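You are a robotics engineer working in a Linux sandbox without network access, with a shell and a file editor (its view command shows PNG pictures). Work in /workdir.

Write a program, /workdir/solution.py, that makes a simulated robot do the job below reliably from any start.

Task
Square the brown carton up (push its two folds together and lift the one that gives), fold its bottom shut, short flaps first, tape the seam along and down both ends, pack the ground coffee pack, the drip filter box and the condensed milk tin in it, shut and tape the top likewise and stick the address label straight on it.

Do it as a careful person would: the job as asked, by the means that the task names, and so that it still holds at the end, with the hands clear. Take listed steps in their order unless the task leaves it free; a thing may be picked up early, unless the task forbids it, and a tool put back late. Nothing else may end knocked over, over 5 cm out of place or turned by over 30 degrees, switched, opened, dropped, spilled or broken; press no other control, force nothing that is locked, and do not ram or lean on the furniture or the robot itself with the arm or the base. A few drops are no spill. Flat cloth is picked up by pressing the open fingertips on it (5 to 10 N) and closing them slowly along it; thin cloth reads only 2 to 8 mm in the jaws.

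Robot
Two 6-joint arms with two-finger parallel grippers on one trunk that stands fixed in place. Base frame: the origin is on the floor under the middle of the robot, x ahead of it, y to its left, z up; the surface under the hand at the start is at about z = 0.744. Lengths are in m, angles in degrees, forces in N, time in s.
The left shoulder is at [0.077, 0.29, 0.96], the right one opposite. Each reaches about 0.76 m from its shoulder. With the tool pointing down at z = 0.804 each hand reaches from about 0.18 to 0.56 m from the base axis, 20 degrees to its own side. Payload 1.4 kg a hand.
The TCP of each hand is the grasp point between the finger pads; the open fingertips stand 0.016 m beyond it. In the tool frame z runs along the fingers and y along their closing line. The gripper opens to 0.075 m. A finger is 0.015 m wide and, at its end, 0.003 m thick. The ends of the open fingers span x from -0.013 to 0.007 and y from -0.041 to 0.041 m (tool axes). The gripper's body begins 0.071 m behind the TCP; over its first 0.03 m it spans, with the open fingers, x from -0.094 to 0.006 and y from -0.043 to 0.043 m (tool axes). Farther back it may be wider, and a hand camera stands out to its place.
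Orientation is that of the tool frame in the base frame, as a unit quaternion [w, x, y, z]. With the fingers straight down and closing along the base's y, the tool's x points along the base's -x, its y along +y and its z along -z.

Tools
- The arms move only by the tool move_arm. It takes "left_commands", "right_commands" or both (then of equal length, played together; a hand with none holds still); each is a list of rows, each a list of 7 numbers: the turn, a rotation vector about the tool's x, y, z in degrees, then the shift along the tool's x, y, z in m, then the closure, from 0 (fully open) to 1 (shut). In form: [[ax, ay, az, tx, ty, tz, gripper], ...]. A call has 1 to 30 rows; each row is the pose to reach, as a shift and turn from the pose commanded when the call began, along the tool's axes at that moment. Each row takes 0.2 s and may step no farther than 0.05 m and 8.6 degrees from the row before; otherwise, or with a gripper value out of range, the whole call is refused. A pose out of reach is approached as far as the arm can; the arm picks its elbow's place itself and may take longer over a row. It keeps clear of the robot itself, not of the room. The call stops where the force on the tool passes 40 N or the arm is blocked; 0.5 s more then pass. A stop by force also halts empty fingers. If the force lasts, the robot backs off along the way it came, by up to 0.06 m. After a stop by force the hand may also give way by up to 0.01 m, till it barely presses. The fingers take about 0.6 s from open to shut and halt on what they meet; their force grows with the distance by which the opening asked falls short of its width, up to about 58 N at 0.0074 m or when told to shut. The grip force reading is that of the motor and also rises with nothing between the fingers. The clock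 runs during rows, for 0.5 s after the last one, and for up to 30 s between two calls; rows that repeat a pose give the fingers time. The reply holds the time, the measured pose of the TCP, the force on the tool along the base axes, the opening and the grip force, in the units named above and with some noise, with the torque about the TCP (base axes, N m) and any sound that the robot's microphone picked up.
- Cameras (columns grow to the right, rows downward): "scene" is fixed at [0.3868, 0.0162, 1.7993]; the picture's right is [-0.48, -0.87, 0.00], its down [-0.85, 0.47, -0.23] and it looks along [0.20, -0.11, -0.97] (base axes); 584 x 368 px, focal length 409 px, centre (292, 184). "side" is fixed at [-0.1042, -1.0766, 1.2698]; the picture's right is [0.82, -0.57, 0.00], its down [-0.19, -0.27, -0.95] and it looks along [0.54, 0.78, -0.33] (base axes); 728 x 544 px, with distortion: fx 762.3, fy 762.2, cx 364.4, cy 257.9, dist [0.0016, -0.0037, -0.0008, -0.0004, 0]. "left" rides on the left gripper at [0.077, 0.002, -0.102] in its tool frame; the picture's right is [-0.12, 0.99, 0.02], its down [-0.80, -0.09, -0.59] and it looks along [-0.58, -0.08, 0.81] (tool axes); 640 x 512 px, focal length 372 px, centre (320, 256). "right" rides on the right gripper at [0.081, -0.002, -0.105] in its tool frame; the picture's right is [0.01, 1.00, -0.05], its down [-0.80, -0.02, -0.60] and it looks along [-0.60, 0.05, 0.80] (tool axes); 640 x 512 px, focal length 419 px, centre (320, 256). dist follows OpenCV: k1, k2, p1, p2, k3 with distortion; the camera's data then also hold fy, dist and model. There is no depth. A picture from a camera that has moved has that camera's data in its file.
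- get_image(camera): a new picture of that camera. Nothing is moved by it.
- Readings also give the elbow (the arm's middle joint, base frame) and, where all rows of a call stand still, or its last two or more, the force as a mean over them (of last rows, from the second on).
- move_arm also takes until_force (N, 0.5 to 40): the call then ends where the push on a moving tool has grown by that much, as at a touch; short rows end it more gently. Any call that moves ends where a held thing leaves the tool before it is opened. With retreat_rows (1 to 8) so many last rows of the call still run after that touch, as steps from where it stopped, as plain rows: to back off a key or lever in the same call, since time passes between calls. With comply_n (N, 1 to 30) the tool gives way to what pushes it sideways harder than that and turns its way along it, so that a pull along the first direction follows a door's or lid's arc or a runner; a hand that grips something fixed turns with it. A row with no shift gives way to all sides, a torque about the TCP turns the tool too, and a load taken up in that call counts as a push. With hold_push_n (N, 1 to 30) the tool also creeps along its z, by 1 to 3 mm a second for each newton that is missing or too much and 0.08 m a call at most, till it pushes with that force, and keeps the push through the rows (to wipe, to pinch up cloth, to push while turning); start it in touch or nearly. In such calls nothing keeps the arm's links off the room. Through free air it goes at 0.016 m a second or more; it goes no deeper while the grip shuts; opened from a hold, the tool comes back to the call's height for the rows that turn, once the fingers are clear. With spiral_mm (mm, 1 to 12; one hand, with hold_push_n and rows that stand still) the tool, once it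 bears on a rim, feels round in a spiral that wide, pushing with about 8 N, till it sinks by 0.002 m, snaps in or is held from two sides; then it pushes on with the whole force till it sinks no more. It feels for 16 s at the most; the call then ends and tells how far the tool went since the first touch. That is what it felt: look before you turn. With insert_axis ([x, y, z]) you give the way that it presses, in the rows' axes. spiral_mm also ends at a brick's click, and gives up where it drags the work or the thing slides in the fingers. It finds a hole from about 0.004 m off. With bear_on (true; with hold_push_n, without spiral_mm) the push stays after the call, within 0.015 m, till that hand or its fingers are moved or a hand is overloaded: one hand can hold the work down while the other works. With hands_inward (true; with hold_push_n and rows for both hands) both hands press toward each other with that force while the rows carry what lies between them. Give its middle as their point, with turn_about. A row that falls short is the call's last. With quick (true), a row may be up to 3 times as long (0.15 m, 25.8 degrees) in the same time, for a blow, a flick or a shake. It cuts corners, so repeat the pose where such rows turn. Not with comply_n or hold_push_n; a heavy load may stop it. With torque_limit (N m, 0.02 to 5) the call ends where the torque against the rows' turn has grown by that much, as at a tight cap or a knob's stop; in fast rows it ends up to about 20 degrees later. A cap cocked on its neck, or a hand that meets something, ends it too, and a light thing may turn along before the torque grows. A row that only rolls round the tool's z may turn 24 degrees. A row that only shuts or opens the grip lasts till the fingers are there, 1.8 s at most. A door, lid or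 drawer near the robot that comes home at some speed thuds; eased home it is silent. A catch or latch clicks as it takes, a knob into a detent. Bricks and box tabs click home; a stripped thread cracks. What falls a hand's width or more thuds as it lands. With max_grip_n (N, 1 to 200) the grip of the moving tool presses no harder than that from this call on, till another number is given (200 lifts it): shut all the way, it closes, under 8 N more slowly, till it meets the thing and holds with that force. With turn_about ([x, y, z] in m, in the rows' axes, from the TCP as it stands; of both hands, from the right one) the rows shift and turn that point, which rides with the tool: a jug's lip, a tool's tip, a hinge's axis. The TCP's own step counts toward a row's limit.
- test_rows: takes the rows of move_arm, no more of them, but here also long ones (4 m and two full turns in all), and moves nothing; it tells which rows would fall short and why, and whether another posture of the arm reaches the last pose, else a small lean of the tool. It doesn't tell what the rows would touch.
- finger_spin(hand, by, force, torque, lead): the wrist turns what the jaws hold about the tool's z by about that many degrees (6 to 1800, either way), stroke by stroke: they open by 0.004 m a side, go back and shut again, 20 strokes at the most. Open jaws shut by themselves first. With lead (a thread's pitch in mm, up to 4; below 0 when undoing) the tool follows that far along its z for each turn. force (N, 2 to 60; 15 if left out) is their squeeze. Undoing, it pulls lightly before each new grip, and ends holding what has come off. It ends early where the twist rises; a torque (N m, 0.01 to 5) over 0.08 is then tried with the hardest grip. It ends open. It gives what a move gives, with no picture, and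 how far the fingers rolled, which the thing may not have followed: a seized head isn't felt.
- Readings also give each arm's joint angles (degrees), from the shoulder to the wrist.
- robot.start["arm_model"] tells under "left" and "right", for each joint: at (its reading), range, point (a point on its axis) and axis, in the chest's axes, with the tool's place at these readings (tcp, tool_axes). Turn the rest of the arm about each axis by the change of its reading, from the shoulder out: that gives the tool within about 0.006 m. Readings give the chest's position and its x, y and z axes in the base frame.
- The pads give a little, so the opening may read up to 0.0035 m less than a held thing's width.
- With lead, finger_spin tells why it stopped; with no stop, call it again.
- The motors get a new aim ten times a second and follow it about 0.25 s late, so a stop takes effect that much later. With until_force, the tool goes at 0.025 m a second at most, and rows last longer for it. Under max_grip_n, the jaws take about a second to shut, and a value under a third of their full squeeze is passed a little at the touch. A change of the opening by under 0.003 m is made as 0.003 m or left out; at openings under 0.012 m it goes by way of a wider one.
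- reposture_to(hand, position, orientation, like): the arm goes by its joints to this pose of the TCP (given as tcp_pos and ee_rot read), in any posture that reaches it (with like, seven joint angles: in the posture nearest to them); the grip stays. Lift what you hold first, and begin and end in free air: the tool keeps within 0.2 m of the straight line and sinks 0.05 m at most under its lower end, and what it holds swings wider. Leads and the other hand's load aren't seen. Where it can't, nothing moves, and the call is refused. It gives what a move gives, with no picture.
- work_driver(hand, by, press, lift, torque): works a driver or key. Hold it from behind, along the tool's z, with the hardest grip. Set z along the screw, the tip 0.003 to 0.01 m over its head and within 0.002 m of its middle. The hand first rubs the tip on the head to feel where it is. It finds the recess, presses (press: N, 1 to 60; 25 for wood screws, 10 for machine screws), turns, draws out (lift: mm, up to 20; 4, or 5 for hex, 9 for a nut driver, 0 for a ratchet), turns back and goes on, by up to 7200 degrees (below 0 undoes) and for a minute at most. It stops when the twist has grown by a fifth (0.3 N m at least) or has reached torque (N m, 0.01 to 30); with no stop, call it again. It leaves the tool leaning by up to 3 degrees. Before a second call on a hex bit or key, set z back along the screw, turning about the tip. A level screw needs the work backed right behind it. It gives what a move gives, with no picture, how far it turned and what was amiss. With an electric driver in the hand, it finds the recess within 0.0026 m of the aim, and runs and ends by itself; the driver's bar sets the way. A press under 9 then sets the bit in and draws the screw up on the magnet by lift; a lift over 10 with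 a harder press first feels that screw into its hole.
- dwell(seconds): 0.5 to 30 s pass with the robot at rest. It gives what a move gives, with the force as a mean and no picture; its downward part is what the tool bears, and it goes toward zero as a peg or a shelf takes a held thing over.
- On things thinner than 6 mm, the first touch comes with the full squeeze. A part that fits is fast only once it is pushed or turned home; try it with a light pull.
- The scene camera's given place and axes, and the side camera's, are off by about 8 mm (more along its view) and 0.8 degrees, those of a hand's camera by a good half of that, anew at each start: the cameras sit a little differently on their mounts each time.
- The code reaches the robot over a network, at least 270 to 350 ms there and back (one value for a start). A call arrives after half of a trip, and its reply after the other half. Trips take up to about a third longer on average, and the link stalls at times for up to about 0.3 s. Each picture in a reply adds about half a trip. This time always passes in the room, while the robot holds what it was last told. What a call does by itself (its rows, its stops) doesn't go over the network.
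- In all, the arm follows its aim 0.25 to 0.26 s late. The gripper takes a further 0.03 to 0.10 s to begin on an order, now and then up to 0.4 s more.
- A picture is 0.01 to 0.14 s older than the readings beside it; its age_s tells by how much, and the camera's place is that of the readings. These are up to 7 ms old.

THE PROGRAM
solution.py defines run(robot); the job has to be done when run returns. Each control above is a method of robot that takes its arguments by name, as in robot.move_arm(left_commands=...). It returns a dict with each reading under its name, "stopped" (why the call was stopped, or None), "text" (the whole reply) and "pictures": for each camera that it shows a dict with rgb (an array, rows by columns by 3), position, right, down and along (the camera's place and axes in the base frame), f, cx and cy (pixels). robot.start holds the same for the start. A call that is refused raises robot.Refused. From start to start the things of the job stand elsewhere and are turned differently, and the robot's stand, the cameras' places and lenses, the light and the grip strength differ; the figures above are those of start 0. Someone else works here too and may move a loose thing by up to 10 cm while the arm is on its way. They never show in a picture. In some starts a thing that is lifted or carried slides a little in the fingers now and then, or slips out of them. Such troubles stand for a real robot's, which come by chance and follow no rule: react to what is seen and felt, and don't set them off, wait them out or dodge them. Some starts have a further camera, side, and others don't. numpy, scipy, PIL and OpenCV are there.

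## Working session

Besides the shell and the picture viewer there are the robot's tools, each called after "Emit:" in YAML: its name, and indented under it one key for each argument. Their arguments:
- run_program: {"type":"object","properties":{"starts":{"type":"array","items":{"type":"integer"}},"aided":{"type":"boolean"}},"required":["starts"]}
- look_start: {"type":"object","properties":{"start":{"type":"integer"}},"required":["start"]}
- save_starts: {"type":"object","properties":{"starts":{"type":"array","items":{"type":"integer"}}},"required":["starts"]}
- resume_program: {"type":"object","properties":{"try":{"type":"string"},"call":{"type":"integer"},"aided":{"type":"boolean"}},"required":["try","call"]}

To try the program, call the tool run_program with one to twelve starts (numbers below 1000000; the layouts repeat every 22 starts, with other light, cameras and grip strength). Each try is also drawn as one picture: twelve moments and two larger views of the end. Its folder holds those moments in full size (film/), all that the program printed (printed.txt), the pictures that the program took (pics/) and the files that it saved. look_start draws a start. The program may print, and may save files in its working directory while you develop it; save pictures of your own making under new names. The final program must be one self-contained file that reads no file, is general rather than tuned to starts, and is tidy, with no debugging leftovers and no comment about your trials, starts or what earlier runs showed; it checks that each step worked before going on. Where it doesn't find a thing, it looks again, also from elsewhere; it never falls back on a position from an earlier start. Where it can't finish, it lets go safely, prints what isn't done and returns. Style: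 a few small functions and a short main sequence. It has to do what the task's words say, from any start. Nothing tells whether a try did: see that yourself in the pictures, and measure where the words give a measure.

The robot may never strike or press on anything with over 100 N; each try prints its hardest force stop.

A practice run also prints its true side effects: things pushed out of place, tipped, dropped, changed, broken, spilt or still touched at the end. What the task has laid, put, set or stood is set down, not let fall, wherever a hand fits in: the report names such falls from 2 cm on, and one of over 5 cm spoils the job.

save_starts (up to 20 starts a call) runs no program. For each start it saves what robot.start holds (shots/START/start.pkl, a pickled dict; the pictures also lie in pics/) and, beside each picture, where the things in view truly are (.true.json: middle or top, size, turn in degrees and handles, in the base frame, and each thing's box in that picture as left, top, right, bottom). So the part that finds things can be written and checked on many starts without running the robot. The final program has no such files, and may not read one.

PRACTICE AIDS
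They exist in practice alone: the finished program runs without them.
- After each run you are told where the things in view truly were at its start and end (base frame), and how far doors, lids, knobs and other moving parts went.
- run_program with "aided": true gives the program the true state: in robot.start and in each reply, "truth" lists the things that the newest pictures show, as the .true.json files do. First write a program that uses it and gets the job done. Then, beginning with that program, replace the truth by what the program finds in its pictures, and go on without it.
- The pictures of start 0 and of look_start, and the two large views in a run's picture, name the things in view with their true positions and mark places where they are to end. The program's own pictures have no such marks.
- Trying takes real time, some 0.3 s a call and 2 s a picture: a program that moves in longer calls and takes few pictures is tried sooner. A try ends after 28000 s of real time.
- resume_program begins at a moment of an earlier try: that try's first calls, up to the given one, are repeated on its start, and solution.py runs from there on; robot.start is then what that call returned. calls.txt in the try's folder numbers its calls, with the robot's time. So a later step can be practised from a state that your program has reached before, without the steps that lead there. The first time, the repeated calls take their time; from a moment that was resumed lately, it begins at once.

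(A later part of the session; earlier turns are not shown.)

```bash
cd /workdir; ls; ls src dev; wc -l src/*.py
```

```text
dev
pics
runs
shots
solution.py
src
start0
dev:
__pycache__
b.sh
b1.py
cal.pkl
cal1.py
cal1b.py
cal2.pkl
cal2.py
cal2_a.pkl
cal2b.py
cal3.py
cal4.py
cal5.py
cal_a.pkl
dry.py
dry2.py
e1.py
ed.py
exp.py
final.py
g1.py
g2.py
harness.py
lay.pkl
lg.sh
lib.py
lk.py
mont.py
ov.py
p1.py
p2.py
p3.py
p4.py
p5.py
reg.py
reg2.py
ro.py
s1.py
s2.py
s20.py
s21.py
s22.py
s23.py
s24.py
s25.py
s26.py
s27.py
s3.py
s4.py
s5.py
s6.py
s7.py
s8.py
s9.py
show.sh
sol.py
sq.py
st1.py
stub.py
sum.sh
t1.py
t2.py
t3.py
tips.py
top.py
tr.py
util.py
wall.py

src:
a_geometry.py
b_arm.py
c_pictures.py
d_calibrate.py
e_things.py
f_cell.py
g_seeing.py
h_handling.py
i_erect.py
j_fold.py
k_tape.py
l_pack.py
m_label.py
n_main.py
z_dev.py
  114 src/a_geometry.py
  242 src/b_arm.py
  100 src/c_pictures.py
  150 src/d_calibrate.py
   48 src/e_things.py
  141 src/f_cell.py
  239 src/g_seeing.py
  204 src/h_handling.py
  232 src/i_erect.py
  150 src/j_fold.py
  139 src/k_tape.py
   51 src/l_pack.py
   66 src/m_label.py
   80 src/n_main.py
    5 src/z_dev.py
 1961 total
```

```bash
cd /workdir; cat src/k_tape.py
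```

```text
# ---------------------------------------------------------------- taping

ROLLER = 0.0125
END, TOP = 0.1118, 0.002  # the shut carton's outer faces


def rolling(cell, held, x, z, facing, lean, force=0, off=0.0):
    """The aim that presses the roller on the point (x, z) of a face turned `facing` degrees from the top."""
    normal = turn(facing * Y) @ Z
    gun = Pose([x, 0, z] + (ROLLER + off) * normal, turn(-lean * Y) @ axes(-Y, -Z))
    return cell.right.pressing(cell.carton @ gun @ held, -force * cell.carton.R @ normal, held.inverse().p)


def best_shift(picture, *marks):
    """The shift, in pixels, that makes the most of marks: pairs of an image and the points where it should be high."""
    shifts = np.mgrid[-60:61, -40:41].reshape(2, -1, 1)
    score = sum(ndimage.map_coordinates(image, picture.project(points).T[::-1, None] + shifts, order=1).mean(1)
                for image, points in marks)
    NOTE("shift", score.max(), shifts[::-1, score.argmax(), 0])
    return shifts[::-1, score.argmax(), 0], score.max()


def sight_roller(cell, held):
    """The gun droops in the jaws; returns the hand's pose on it as the left camera shows the roller over the seam."""
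    cell.right.go(rolling(cell, held, END, TOP, 0, 15, off=0.035))
    picture, box, gun = cell.look(cell.left), cell.carton, cell.right.pose @ held.inverse()
    card, tape, across = likeness(picture, "card"), likeness(picture, "tape"), np.linspace(-0.022, 0.022, 12)
    line = cv2.morphologyEx(picture.shades[..., 2], cv2.MORPH_BLACKHAT, np.ones((1, 7))).clip(0, 0.4)
    seam, _ = best_shift(picture, (card * (1 + 5 * line), box(np.linspace((-0.02, 0, TOP), (END, 0, TOP), 20))),
                         *[(-side * card, box(box_corners((END,), across, TOP + side * np.r_[0.002, 0.005, 0.008]))) for side in (-1, 1)])
    roller, score = best_shift(picture, (tape, gun(box_corners((-0.02, -0.01, 0, 0.005, 0.01), (0,), across))),
                               (-tape, gun(box_corners((0.015, 0.02), (0,), across))),
                               (-tape, gun(box_corners((-0.01, 0, 0.01), (0,), (-0.031, -0.028, -0.026, 0.026, 0.028, 0.031)))))
    expect(score > 1.5, "the gun has slid in the fingers")
    along, _, aside = gun.R.T @ picture.pose.R[:, :2] @ (roller - seam) * picture.pose.inverse()(gun.p)[2] / picture.f
    NOTE("sight", along, aside)
    return Pose(held.p - along * X, turn(np.degrees(aside / -held.p[0]) * Y) @ held.R)


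def tape_seam(cell, held):
    """Rolls tape up the right end, along the seam and down the left end, while the left hand holds the carton."""
    (left, right), box, at = cell.arms, cell.carton, partial(rolling, cell, held)

    def roller():
        return box.inverse()((right.pose @ held.inverse()).p)

    def feel(x, z, facing, lean):
        """Sets the roller on a face; returns how far before its expected place that was met."""
        right.go(at(x, z, facing, lean), at(x, z, facing, lean, 6), speed=0.035)
        NOTE("feel", facing, (1000 * roller()).round())
        return np.clip((roller() - [x, 0, z]) @ turn(facing * Y) @ Z - ROLLER, -0.012, 0.003)

    right.go(at(END, 0.03, 90, 15, off=0.03), at(END, -0.07, 90, 15, off=0.025), speed=0.1)
    off = feel(END, -0.07, 90, 15)
    SNAP('i')
    right.go(at(END, -0.07, 90, 15, 6, off), at(END, -0.012, 90, 15, 6, off),
             *[at(END, TOP, facing, 15, 1, off * facing / 90) for facing in (90, 60, 30, 0)], speed=0.035)
    off = feel(END - 0.008, TOP, 0, 15)
    right.go(at(END - 0.01, TOP, 0, 15, 7, off), at(0.025, TOP, 0, 5, 7, off), speed=0.035)
    SNAP('j')
    expect(roller()[0] < 0.052, "the gun's roller is caught")
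    hold = box @ placing(POINT, np.array([-0.06, 0.055, TOP]), axes(turn(-52 * Z) @ turn(-68 * Y) @ -Z, -Z))
    left.go(*stroke(box, PRESS_TILT, (-0.04, 0.004), (-0.07, 0.03)), SHUT, hold + 0.03 * Z, speed=0.1)
    left.go(hold, left.pressing(hold, -15 * Z), speed=0.05)
    SNAP('k')
    right.go(at(-0.04, TOP, 0, 35, 7, off), at(0.01 - END, TOP, 0, 52, 7, off), speed=0.035, spin=20)
    SNAP('l')
    expect(roller()[0] < 0.035 - END, "the gun's roller is caught")
    right.go(at(-END, TOP, 0, 53, 3), at(-END - 0.03, TOP, 0, 53), at(-END, -0.028, -90, 53, off=0.018), speed=0.035)
    off = feel(-END, -0.028, -90, 53)
    right.go(at(-END, -0.028, -90, 53, 5, off), at(-END, -0.07, -90, 53, 5, off), speed=0.035)
    SNAP('n')
    right.go(at(-END, -0.072, -90, 45, 4, off), at(-END, -0.072, -90, 40), speed=0.05, spin=15)
    right.go(at(-END, -0.06, -90, 35, off=0.04), at(-END, 0.06, -90, 25, off=0.06), speed=0.08, spin=20)
    SNAP('o')
    left.go(hold, hold + 0.04 * Z + 0.05 * box.R[:, 1])
    cell.park(left)


def run_gun(cell, held):
    """Tapes the seam and, however that went, brings the gun out the way it came in."""
    right, outside = cell.right, rolling(cell, held, END, 0.06, 90, 15, off=0.08)
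    right.fly(outside)
    try:
        held = cell.held = sight_roller(cell, held)
        tape_seam(cell, held)
    finally:
        x = cell.carton.inverse()((right.pose @ held.inverse()).p)[0]
        right.go(rolling(cell, held, x, TOP, 0, 20, off=0.05), rolling(cell, held, 0.1, TOP, 0, 15, off=0.07), outside)


def is_taped(cell):
    """Whether the hand cameras show tape, warmer than the card beside it, along the seam and down both ends."""
    along, across = np.meshgrid(np.r_[-0.158, -0.14, -0.1:0.11:0.02, 0.14, 0.158], (-0.042, -0.012, 0.012, 0.042))
    points = cell.carton(np.stack([along.clip(-END, END), across, TOP - (np.abs(along) - END).clip(0)], -1))
    pictures = [cell.look(cell.left)]
    view = cell.carton @ Pose((0.18, -0.058, 0.07), turn(-40 * Z) @ axes(-Z, X))
    cell.right.fly(cell.right.eased(view + 0.04 * Z), cell.right.eased(view))
    pictures.append(cell.look(cell.right))
    lift(cell.right, 0.04)
    contrast = [-0.5, 0.5, 0.5, -0.5] @ np.where(along < 0.07, *(picture.sample(picture.shades[..., 0], points) for picture in pictures))
    NOTE("tape", (100 * contrast).round())
    return not (contrast < 0.08).any()


def holds_shut(cell):
    """Whether the left fingers straddle the seam and their camera shows no flap standing up beside them."""
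    picture = cell.look(cell.left)
    beside = cell.carton([box_corners((-0.1,), (0.035 * side, 0.05 * side), (0.04, 0.05)) for side in (-1, 1)])
    return (abs(cell.carton.inverse()(cell.left.pose(POINT))[1]) < 0.02
            and not (picture.sample(likeness(picture, "card"), beside) > 0).all(1).any())


def fetch_gun(cell, depth):
    """Takes up the gun for taping; returns the hand's pose on it."""
    held = take_gun(cell, insist(bring_gun, cell, "gun rest"), GUN_GRIPS[0])
    lift(cell.right, depth + 0.06)
    return held


def shut_and_tape(cell, end, depth):
    """Shuts and tapes the upper end of the carton; tells whether it is seen to be taped."""
    shape = carton_shape(depth, 90, 90)
    shut(cell, end, depth)
    MARK('shut_' + end)
    with holding(cell.left):
        locate_carton(cell, shape)
        NOTE("press", (1000 * cell.carton.inverse()(cell.left.pose(POINT))).round())
        expect(holds_shut(cell), "the hand does not hold both long flaps")
        held = insist(fetch_gun, cell, depth)
    bear_down(cell)
    run_gun(cell, held)
    set_down(cell.right, cell.stations["gun rest"] @ held, depth + 0.06)
    locate_carton(cell, shape)
    expect(is_taped(cell), "the tape has gaps")
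    cell.slant = {"front": 0, "back": 0}
    return True
```

```bash
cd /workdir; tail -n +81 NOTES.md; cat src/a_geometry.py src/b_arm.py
```

```text
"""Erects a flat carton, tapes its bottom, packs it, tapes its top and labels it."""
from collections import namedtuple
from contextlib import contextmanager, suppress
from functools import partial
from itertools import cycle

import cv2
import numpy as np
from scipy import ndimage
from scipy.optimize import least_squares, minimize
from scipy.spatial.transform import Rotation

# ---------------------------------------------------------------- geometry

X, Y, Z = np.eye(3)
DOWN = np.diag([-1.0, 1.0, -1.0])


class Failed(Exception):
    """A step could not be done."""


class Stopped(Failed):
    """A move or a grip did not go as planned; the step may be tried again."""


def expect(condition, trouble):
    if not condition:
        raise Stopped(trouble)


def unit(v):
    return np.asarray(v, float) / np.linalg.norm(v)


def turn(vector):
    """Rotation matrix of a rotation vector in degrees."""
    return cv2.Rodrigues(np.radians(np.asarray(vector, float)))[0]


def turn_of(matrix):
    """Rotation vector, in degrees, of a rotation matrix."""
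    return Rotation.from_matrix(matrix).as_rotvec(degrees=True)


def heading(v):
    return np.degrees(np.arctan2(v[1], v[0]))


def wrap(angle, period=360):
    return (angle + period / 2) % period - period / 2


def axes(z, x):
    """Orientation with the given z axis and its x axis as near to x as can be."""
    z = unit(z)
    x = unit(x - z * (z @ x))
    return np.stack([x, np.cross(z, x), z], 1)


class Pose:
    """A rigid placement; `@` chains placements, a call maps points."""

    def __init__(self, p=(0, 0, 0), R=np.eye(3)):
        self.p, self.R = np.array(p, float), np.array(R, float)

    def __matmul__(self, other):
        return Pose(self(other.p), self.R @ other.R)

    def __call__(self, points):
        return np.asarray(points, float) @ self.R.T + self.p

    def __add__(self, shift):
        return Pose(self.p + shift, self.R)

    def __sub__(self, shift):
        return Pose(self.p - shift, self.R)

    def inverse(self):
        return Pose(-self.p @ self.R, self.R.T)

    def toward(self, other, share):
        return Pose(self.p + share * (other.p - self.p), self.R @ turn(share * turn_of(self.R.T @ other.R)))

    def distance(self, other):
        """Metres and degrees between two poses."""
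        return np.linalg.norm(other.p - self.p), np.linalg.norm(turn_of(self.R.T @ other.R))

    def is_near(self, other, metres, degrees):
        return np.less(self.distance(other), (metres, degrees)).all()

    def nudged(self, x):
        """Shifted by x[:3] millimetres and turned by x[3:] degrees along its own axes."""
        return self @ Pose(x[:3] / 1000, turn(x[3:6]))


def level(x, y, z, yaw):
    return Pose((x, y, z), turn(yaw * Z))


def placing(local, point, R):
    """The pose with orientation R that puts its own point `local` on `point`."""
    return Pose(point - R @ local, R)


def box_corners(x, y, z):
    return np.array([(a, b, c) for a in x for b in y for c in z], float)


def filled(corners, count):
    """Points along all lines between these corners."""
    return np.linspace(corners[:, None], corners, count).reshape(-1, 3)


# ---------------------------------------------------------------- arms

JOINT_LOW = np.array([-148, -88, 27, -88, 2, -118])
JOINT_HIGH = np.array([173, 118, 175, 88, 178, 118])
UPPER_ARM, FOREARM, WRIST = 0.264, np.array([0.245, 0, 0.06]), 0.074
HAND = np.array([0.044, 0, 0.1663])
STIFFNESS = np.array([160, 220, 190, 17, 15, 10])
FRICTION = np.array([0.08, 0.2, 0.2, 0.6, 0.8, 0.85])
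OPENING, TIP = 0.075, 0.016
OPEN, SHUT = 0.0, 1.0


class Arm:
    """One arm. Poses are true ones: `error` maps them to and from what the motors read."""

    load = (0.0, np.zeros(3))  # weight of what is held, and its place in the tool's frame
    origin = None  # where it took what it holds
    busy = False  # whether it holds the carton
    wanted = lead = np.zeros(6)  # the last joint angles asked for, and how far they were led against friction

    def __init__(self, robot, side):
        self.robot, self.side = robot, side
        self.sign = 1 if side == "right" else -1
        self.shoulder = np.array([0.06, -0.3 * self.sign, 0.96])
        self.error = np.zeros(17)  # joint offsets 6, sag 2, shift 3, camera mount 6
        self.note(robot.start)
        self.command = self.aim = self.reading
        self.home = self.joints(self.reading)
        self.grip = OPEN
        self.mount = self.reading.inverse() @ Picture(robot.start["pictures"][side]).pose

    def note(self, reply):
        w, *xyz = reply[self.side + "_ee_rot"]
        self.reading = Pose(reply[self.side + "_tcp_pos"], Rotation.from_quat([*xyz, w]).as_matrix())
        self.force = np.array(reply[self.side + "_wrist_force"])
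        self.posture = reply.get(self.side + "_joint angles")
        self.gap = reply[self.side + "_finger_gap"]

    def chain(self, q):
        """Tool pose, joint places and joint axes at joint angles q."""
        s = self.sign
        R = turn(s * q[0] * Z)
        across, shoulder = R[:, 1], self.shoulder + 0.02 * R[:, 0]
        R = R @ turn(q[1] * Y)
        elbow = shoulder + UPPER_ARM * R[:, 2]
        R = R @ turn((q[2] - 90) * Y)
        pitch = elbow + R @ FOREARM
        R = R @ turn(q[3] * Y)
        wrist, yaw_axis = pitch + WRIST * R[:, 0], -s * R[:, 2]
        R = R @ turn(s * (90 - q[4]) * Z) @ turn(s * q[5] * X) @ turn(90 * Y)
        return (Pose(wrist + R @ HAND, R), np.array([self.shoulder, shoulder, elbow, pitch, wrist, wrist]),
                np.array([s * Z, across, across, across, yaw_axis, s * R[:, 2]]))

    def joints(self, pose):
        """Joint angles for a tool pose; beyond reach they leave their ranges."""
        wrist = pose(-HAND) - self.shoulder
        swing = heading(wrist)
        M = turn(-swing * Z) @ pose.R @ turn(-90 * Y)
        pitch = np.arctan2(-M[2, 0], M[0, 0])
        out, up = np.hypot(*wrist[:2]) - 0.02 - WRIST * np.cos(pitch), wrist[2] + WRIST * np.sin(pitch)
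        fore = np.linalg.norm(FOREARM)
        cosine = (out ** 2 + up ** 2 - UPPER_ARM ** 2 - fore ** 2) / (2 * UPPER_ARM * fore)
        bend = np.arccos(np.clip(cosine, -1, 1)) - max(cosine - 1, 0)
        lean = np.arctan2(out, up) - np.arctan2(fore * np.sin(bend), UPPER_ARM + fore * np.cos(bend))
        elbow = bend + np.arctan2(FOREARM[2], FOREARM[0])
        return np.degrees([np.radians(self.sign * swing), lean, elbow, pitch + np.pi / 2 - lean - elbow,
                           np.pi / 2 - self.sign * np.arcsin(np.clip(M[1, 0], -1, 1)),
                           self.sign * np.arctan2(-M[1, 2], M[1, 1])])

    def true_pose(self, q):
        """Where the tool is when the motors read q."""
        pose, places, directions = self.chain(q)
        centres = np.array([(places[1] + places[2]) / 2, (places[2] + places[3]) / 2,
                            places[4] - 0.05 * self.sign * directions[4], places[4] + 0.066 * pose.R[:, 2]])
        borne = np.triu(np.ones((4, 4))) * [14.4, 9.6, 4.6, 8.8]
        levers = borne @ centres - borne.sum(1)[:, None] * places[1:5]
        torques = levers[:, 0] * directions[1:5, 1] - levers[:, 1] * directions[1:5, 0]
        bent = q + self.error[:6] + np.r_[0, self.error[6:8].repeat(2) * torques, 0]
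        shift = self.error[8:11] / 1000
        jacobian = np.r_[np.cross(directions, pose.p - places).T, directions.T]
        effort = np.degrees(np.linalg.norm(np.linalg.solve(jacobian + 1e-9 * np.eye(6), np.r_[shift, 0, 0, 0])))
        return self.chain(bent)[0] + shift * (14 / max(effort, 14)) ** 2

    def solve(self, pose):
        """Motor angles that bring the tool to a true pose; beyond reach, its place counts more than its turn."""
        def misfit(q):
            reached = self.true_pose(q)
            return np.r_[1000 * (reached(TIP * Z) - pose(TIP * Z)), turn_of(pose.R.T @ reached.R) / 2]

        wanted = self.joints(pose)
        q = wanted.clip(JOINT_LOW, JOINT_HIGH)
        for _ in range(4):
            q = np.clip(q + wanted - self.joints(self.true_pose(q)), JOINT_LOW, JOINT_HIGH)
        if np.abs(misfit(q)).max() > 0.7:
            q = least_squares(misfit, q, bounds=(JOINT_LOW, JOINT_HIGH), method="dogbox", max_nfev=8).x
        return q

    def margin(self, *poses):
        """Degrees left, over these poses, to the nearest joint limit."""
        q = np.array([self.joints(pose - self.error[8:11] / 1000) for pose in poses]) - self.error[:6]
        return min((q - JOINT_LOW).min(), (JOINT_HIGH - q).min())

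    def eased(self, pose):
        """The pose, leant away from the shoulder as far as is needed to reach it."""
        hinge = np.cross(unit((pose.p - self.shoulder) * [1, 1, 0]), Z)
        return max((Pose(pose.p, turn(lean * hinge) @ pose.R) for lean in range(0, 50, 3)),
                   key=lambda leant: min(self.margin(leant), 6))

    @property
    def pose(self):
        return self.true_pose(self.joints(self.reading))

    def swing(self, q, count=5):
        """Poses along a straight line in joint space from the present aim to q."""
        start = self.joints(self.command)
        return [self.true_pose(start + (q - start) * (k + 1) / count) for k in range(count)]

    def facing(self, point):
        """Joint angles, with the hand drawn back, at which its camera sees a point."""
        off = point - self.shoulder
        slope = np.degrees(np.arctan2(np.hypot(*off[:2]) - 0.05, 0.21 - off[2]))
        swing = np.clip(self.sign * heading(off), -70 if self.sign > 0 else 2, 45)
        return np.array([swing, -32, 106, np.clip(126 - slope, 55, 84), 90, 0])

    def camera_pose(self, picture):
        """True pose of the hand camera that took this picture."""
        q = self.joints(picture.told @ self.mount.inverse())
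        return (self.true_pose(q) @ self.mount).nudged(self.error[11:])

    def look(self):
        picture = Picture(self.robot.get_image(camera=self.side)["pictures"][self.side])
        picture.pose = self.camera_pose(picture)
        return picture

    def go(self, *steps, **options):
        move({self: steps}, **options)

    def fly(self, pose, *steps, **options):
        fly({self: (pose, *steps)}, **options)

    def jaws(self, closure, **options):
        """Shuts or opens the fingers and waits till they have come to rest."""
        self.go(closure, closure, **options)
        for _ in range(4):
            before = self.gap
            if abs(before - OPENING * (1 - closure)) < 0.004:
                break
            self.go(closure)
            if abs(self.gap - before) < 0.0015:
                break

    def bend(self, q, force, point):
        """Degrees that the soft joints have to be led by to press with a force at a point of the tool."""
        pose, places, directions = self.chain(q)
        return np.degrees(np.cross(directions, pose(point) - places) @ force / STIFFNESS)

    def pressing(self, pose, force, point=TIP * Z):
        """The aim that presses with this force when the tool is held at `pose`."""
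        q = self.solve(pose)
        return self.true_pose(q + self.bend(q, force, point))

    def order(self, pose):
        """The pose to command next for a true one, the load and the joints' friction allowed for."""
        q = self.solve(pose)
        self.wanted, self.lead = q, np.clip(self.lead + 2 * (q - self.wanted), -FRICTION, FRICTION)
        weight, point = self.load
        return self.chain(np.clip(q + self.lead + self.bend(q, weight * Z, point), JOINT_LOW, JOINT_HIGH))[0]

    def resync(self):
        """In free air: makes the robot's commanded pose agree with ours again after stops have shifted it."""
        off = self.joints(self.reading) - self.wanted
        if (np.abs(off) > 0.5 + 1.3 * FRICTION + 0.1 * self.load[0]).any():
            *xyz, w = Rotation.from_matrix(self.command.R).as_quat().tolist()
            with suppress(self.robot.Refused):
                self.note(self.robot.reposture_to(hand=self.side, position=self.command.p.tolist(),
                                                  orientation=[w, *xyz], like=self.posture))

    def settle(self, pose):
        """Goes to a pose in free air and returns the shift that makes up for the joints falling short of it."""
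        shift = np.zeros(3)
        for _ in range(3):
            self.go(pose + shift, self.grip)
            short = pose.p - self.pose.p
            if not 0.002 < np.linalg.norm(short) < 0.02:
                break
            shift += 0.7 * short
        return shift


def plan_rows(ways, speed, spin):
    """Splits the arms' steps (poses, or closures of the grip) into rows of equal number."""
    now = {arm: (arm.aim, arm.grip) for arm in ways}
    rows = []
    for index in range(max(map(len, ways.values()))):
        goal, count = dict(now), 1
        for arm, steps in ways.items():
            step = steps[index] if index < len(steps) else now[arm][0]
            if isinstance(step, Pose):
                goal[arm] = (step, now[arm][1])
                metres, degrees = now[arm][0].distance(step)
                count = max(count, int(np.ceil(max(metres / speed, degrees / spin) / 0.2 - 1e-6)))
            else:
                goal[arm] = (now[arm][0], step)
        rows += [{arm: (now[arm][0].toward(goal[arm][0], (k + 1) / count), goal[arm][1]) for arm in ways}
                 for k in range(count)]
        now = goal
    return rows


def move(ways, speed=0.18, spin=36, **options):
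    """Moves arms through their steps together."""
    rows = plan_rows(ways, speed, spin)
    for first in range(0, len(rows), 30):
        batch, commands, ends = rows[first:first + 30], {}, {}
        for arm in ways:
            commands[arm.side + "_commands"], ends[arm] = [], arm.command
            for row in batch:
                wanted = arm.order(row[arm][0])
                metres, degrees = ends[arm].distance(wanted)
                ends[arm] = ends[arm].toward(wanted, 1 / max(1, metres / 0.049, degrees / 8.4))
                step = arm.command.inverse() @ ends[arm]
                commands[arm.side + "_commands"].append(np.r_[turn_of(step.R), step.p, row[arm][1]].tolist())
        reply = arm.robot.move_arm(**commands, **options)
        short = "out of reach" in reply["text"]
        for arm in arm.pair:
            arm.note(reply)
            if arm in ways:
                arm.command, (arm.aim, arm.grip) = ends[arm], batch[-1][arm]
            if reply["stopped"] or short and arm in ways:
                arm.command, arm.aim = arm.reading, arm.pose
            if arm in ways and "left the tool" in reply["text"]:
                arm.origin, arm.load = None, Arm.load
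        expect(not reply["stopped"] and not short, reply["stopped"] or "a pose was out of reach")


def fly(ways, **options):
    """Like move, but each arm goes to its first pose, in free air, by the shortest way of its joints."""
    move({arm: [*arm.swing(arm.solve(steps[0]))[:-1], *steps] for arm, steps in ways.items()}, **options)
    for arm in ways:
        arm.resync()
```

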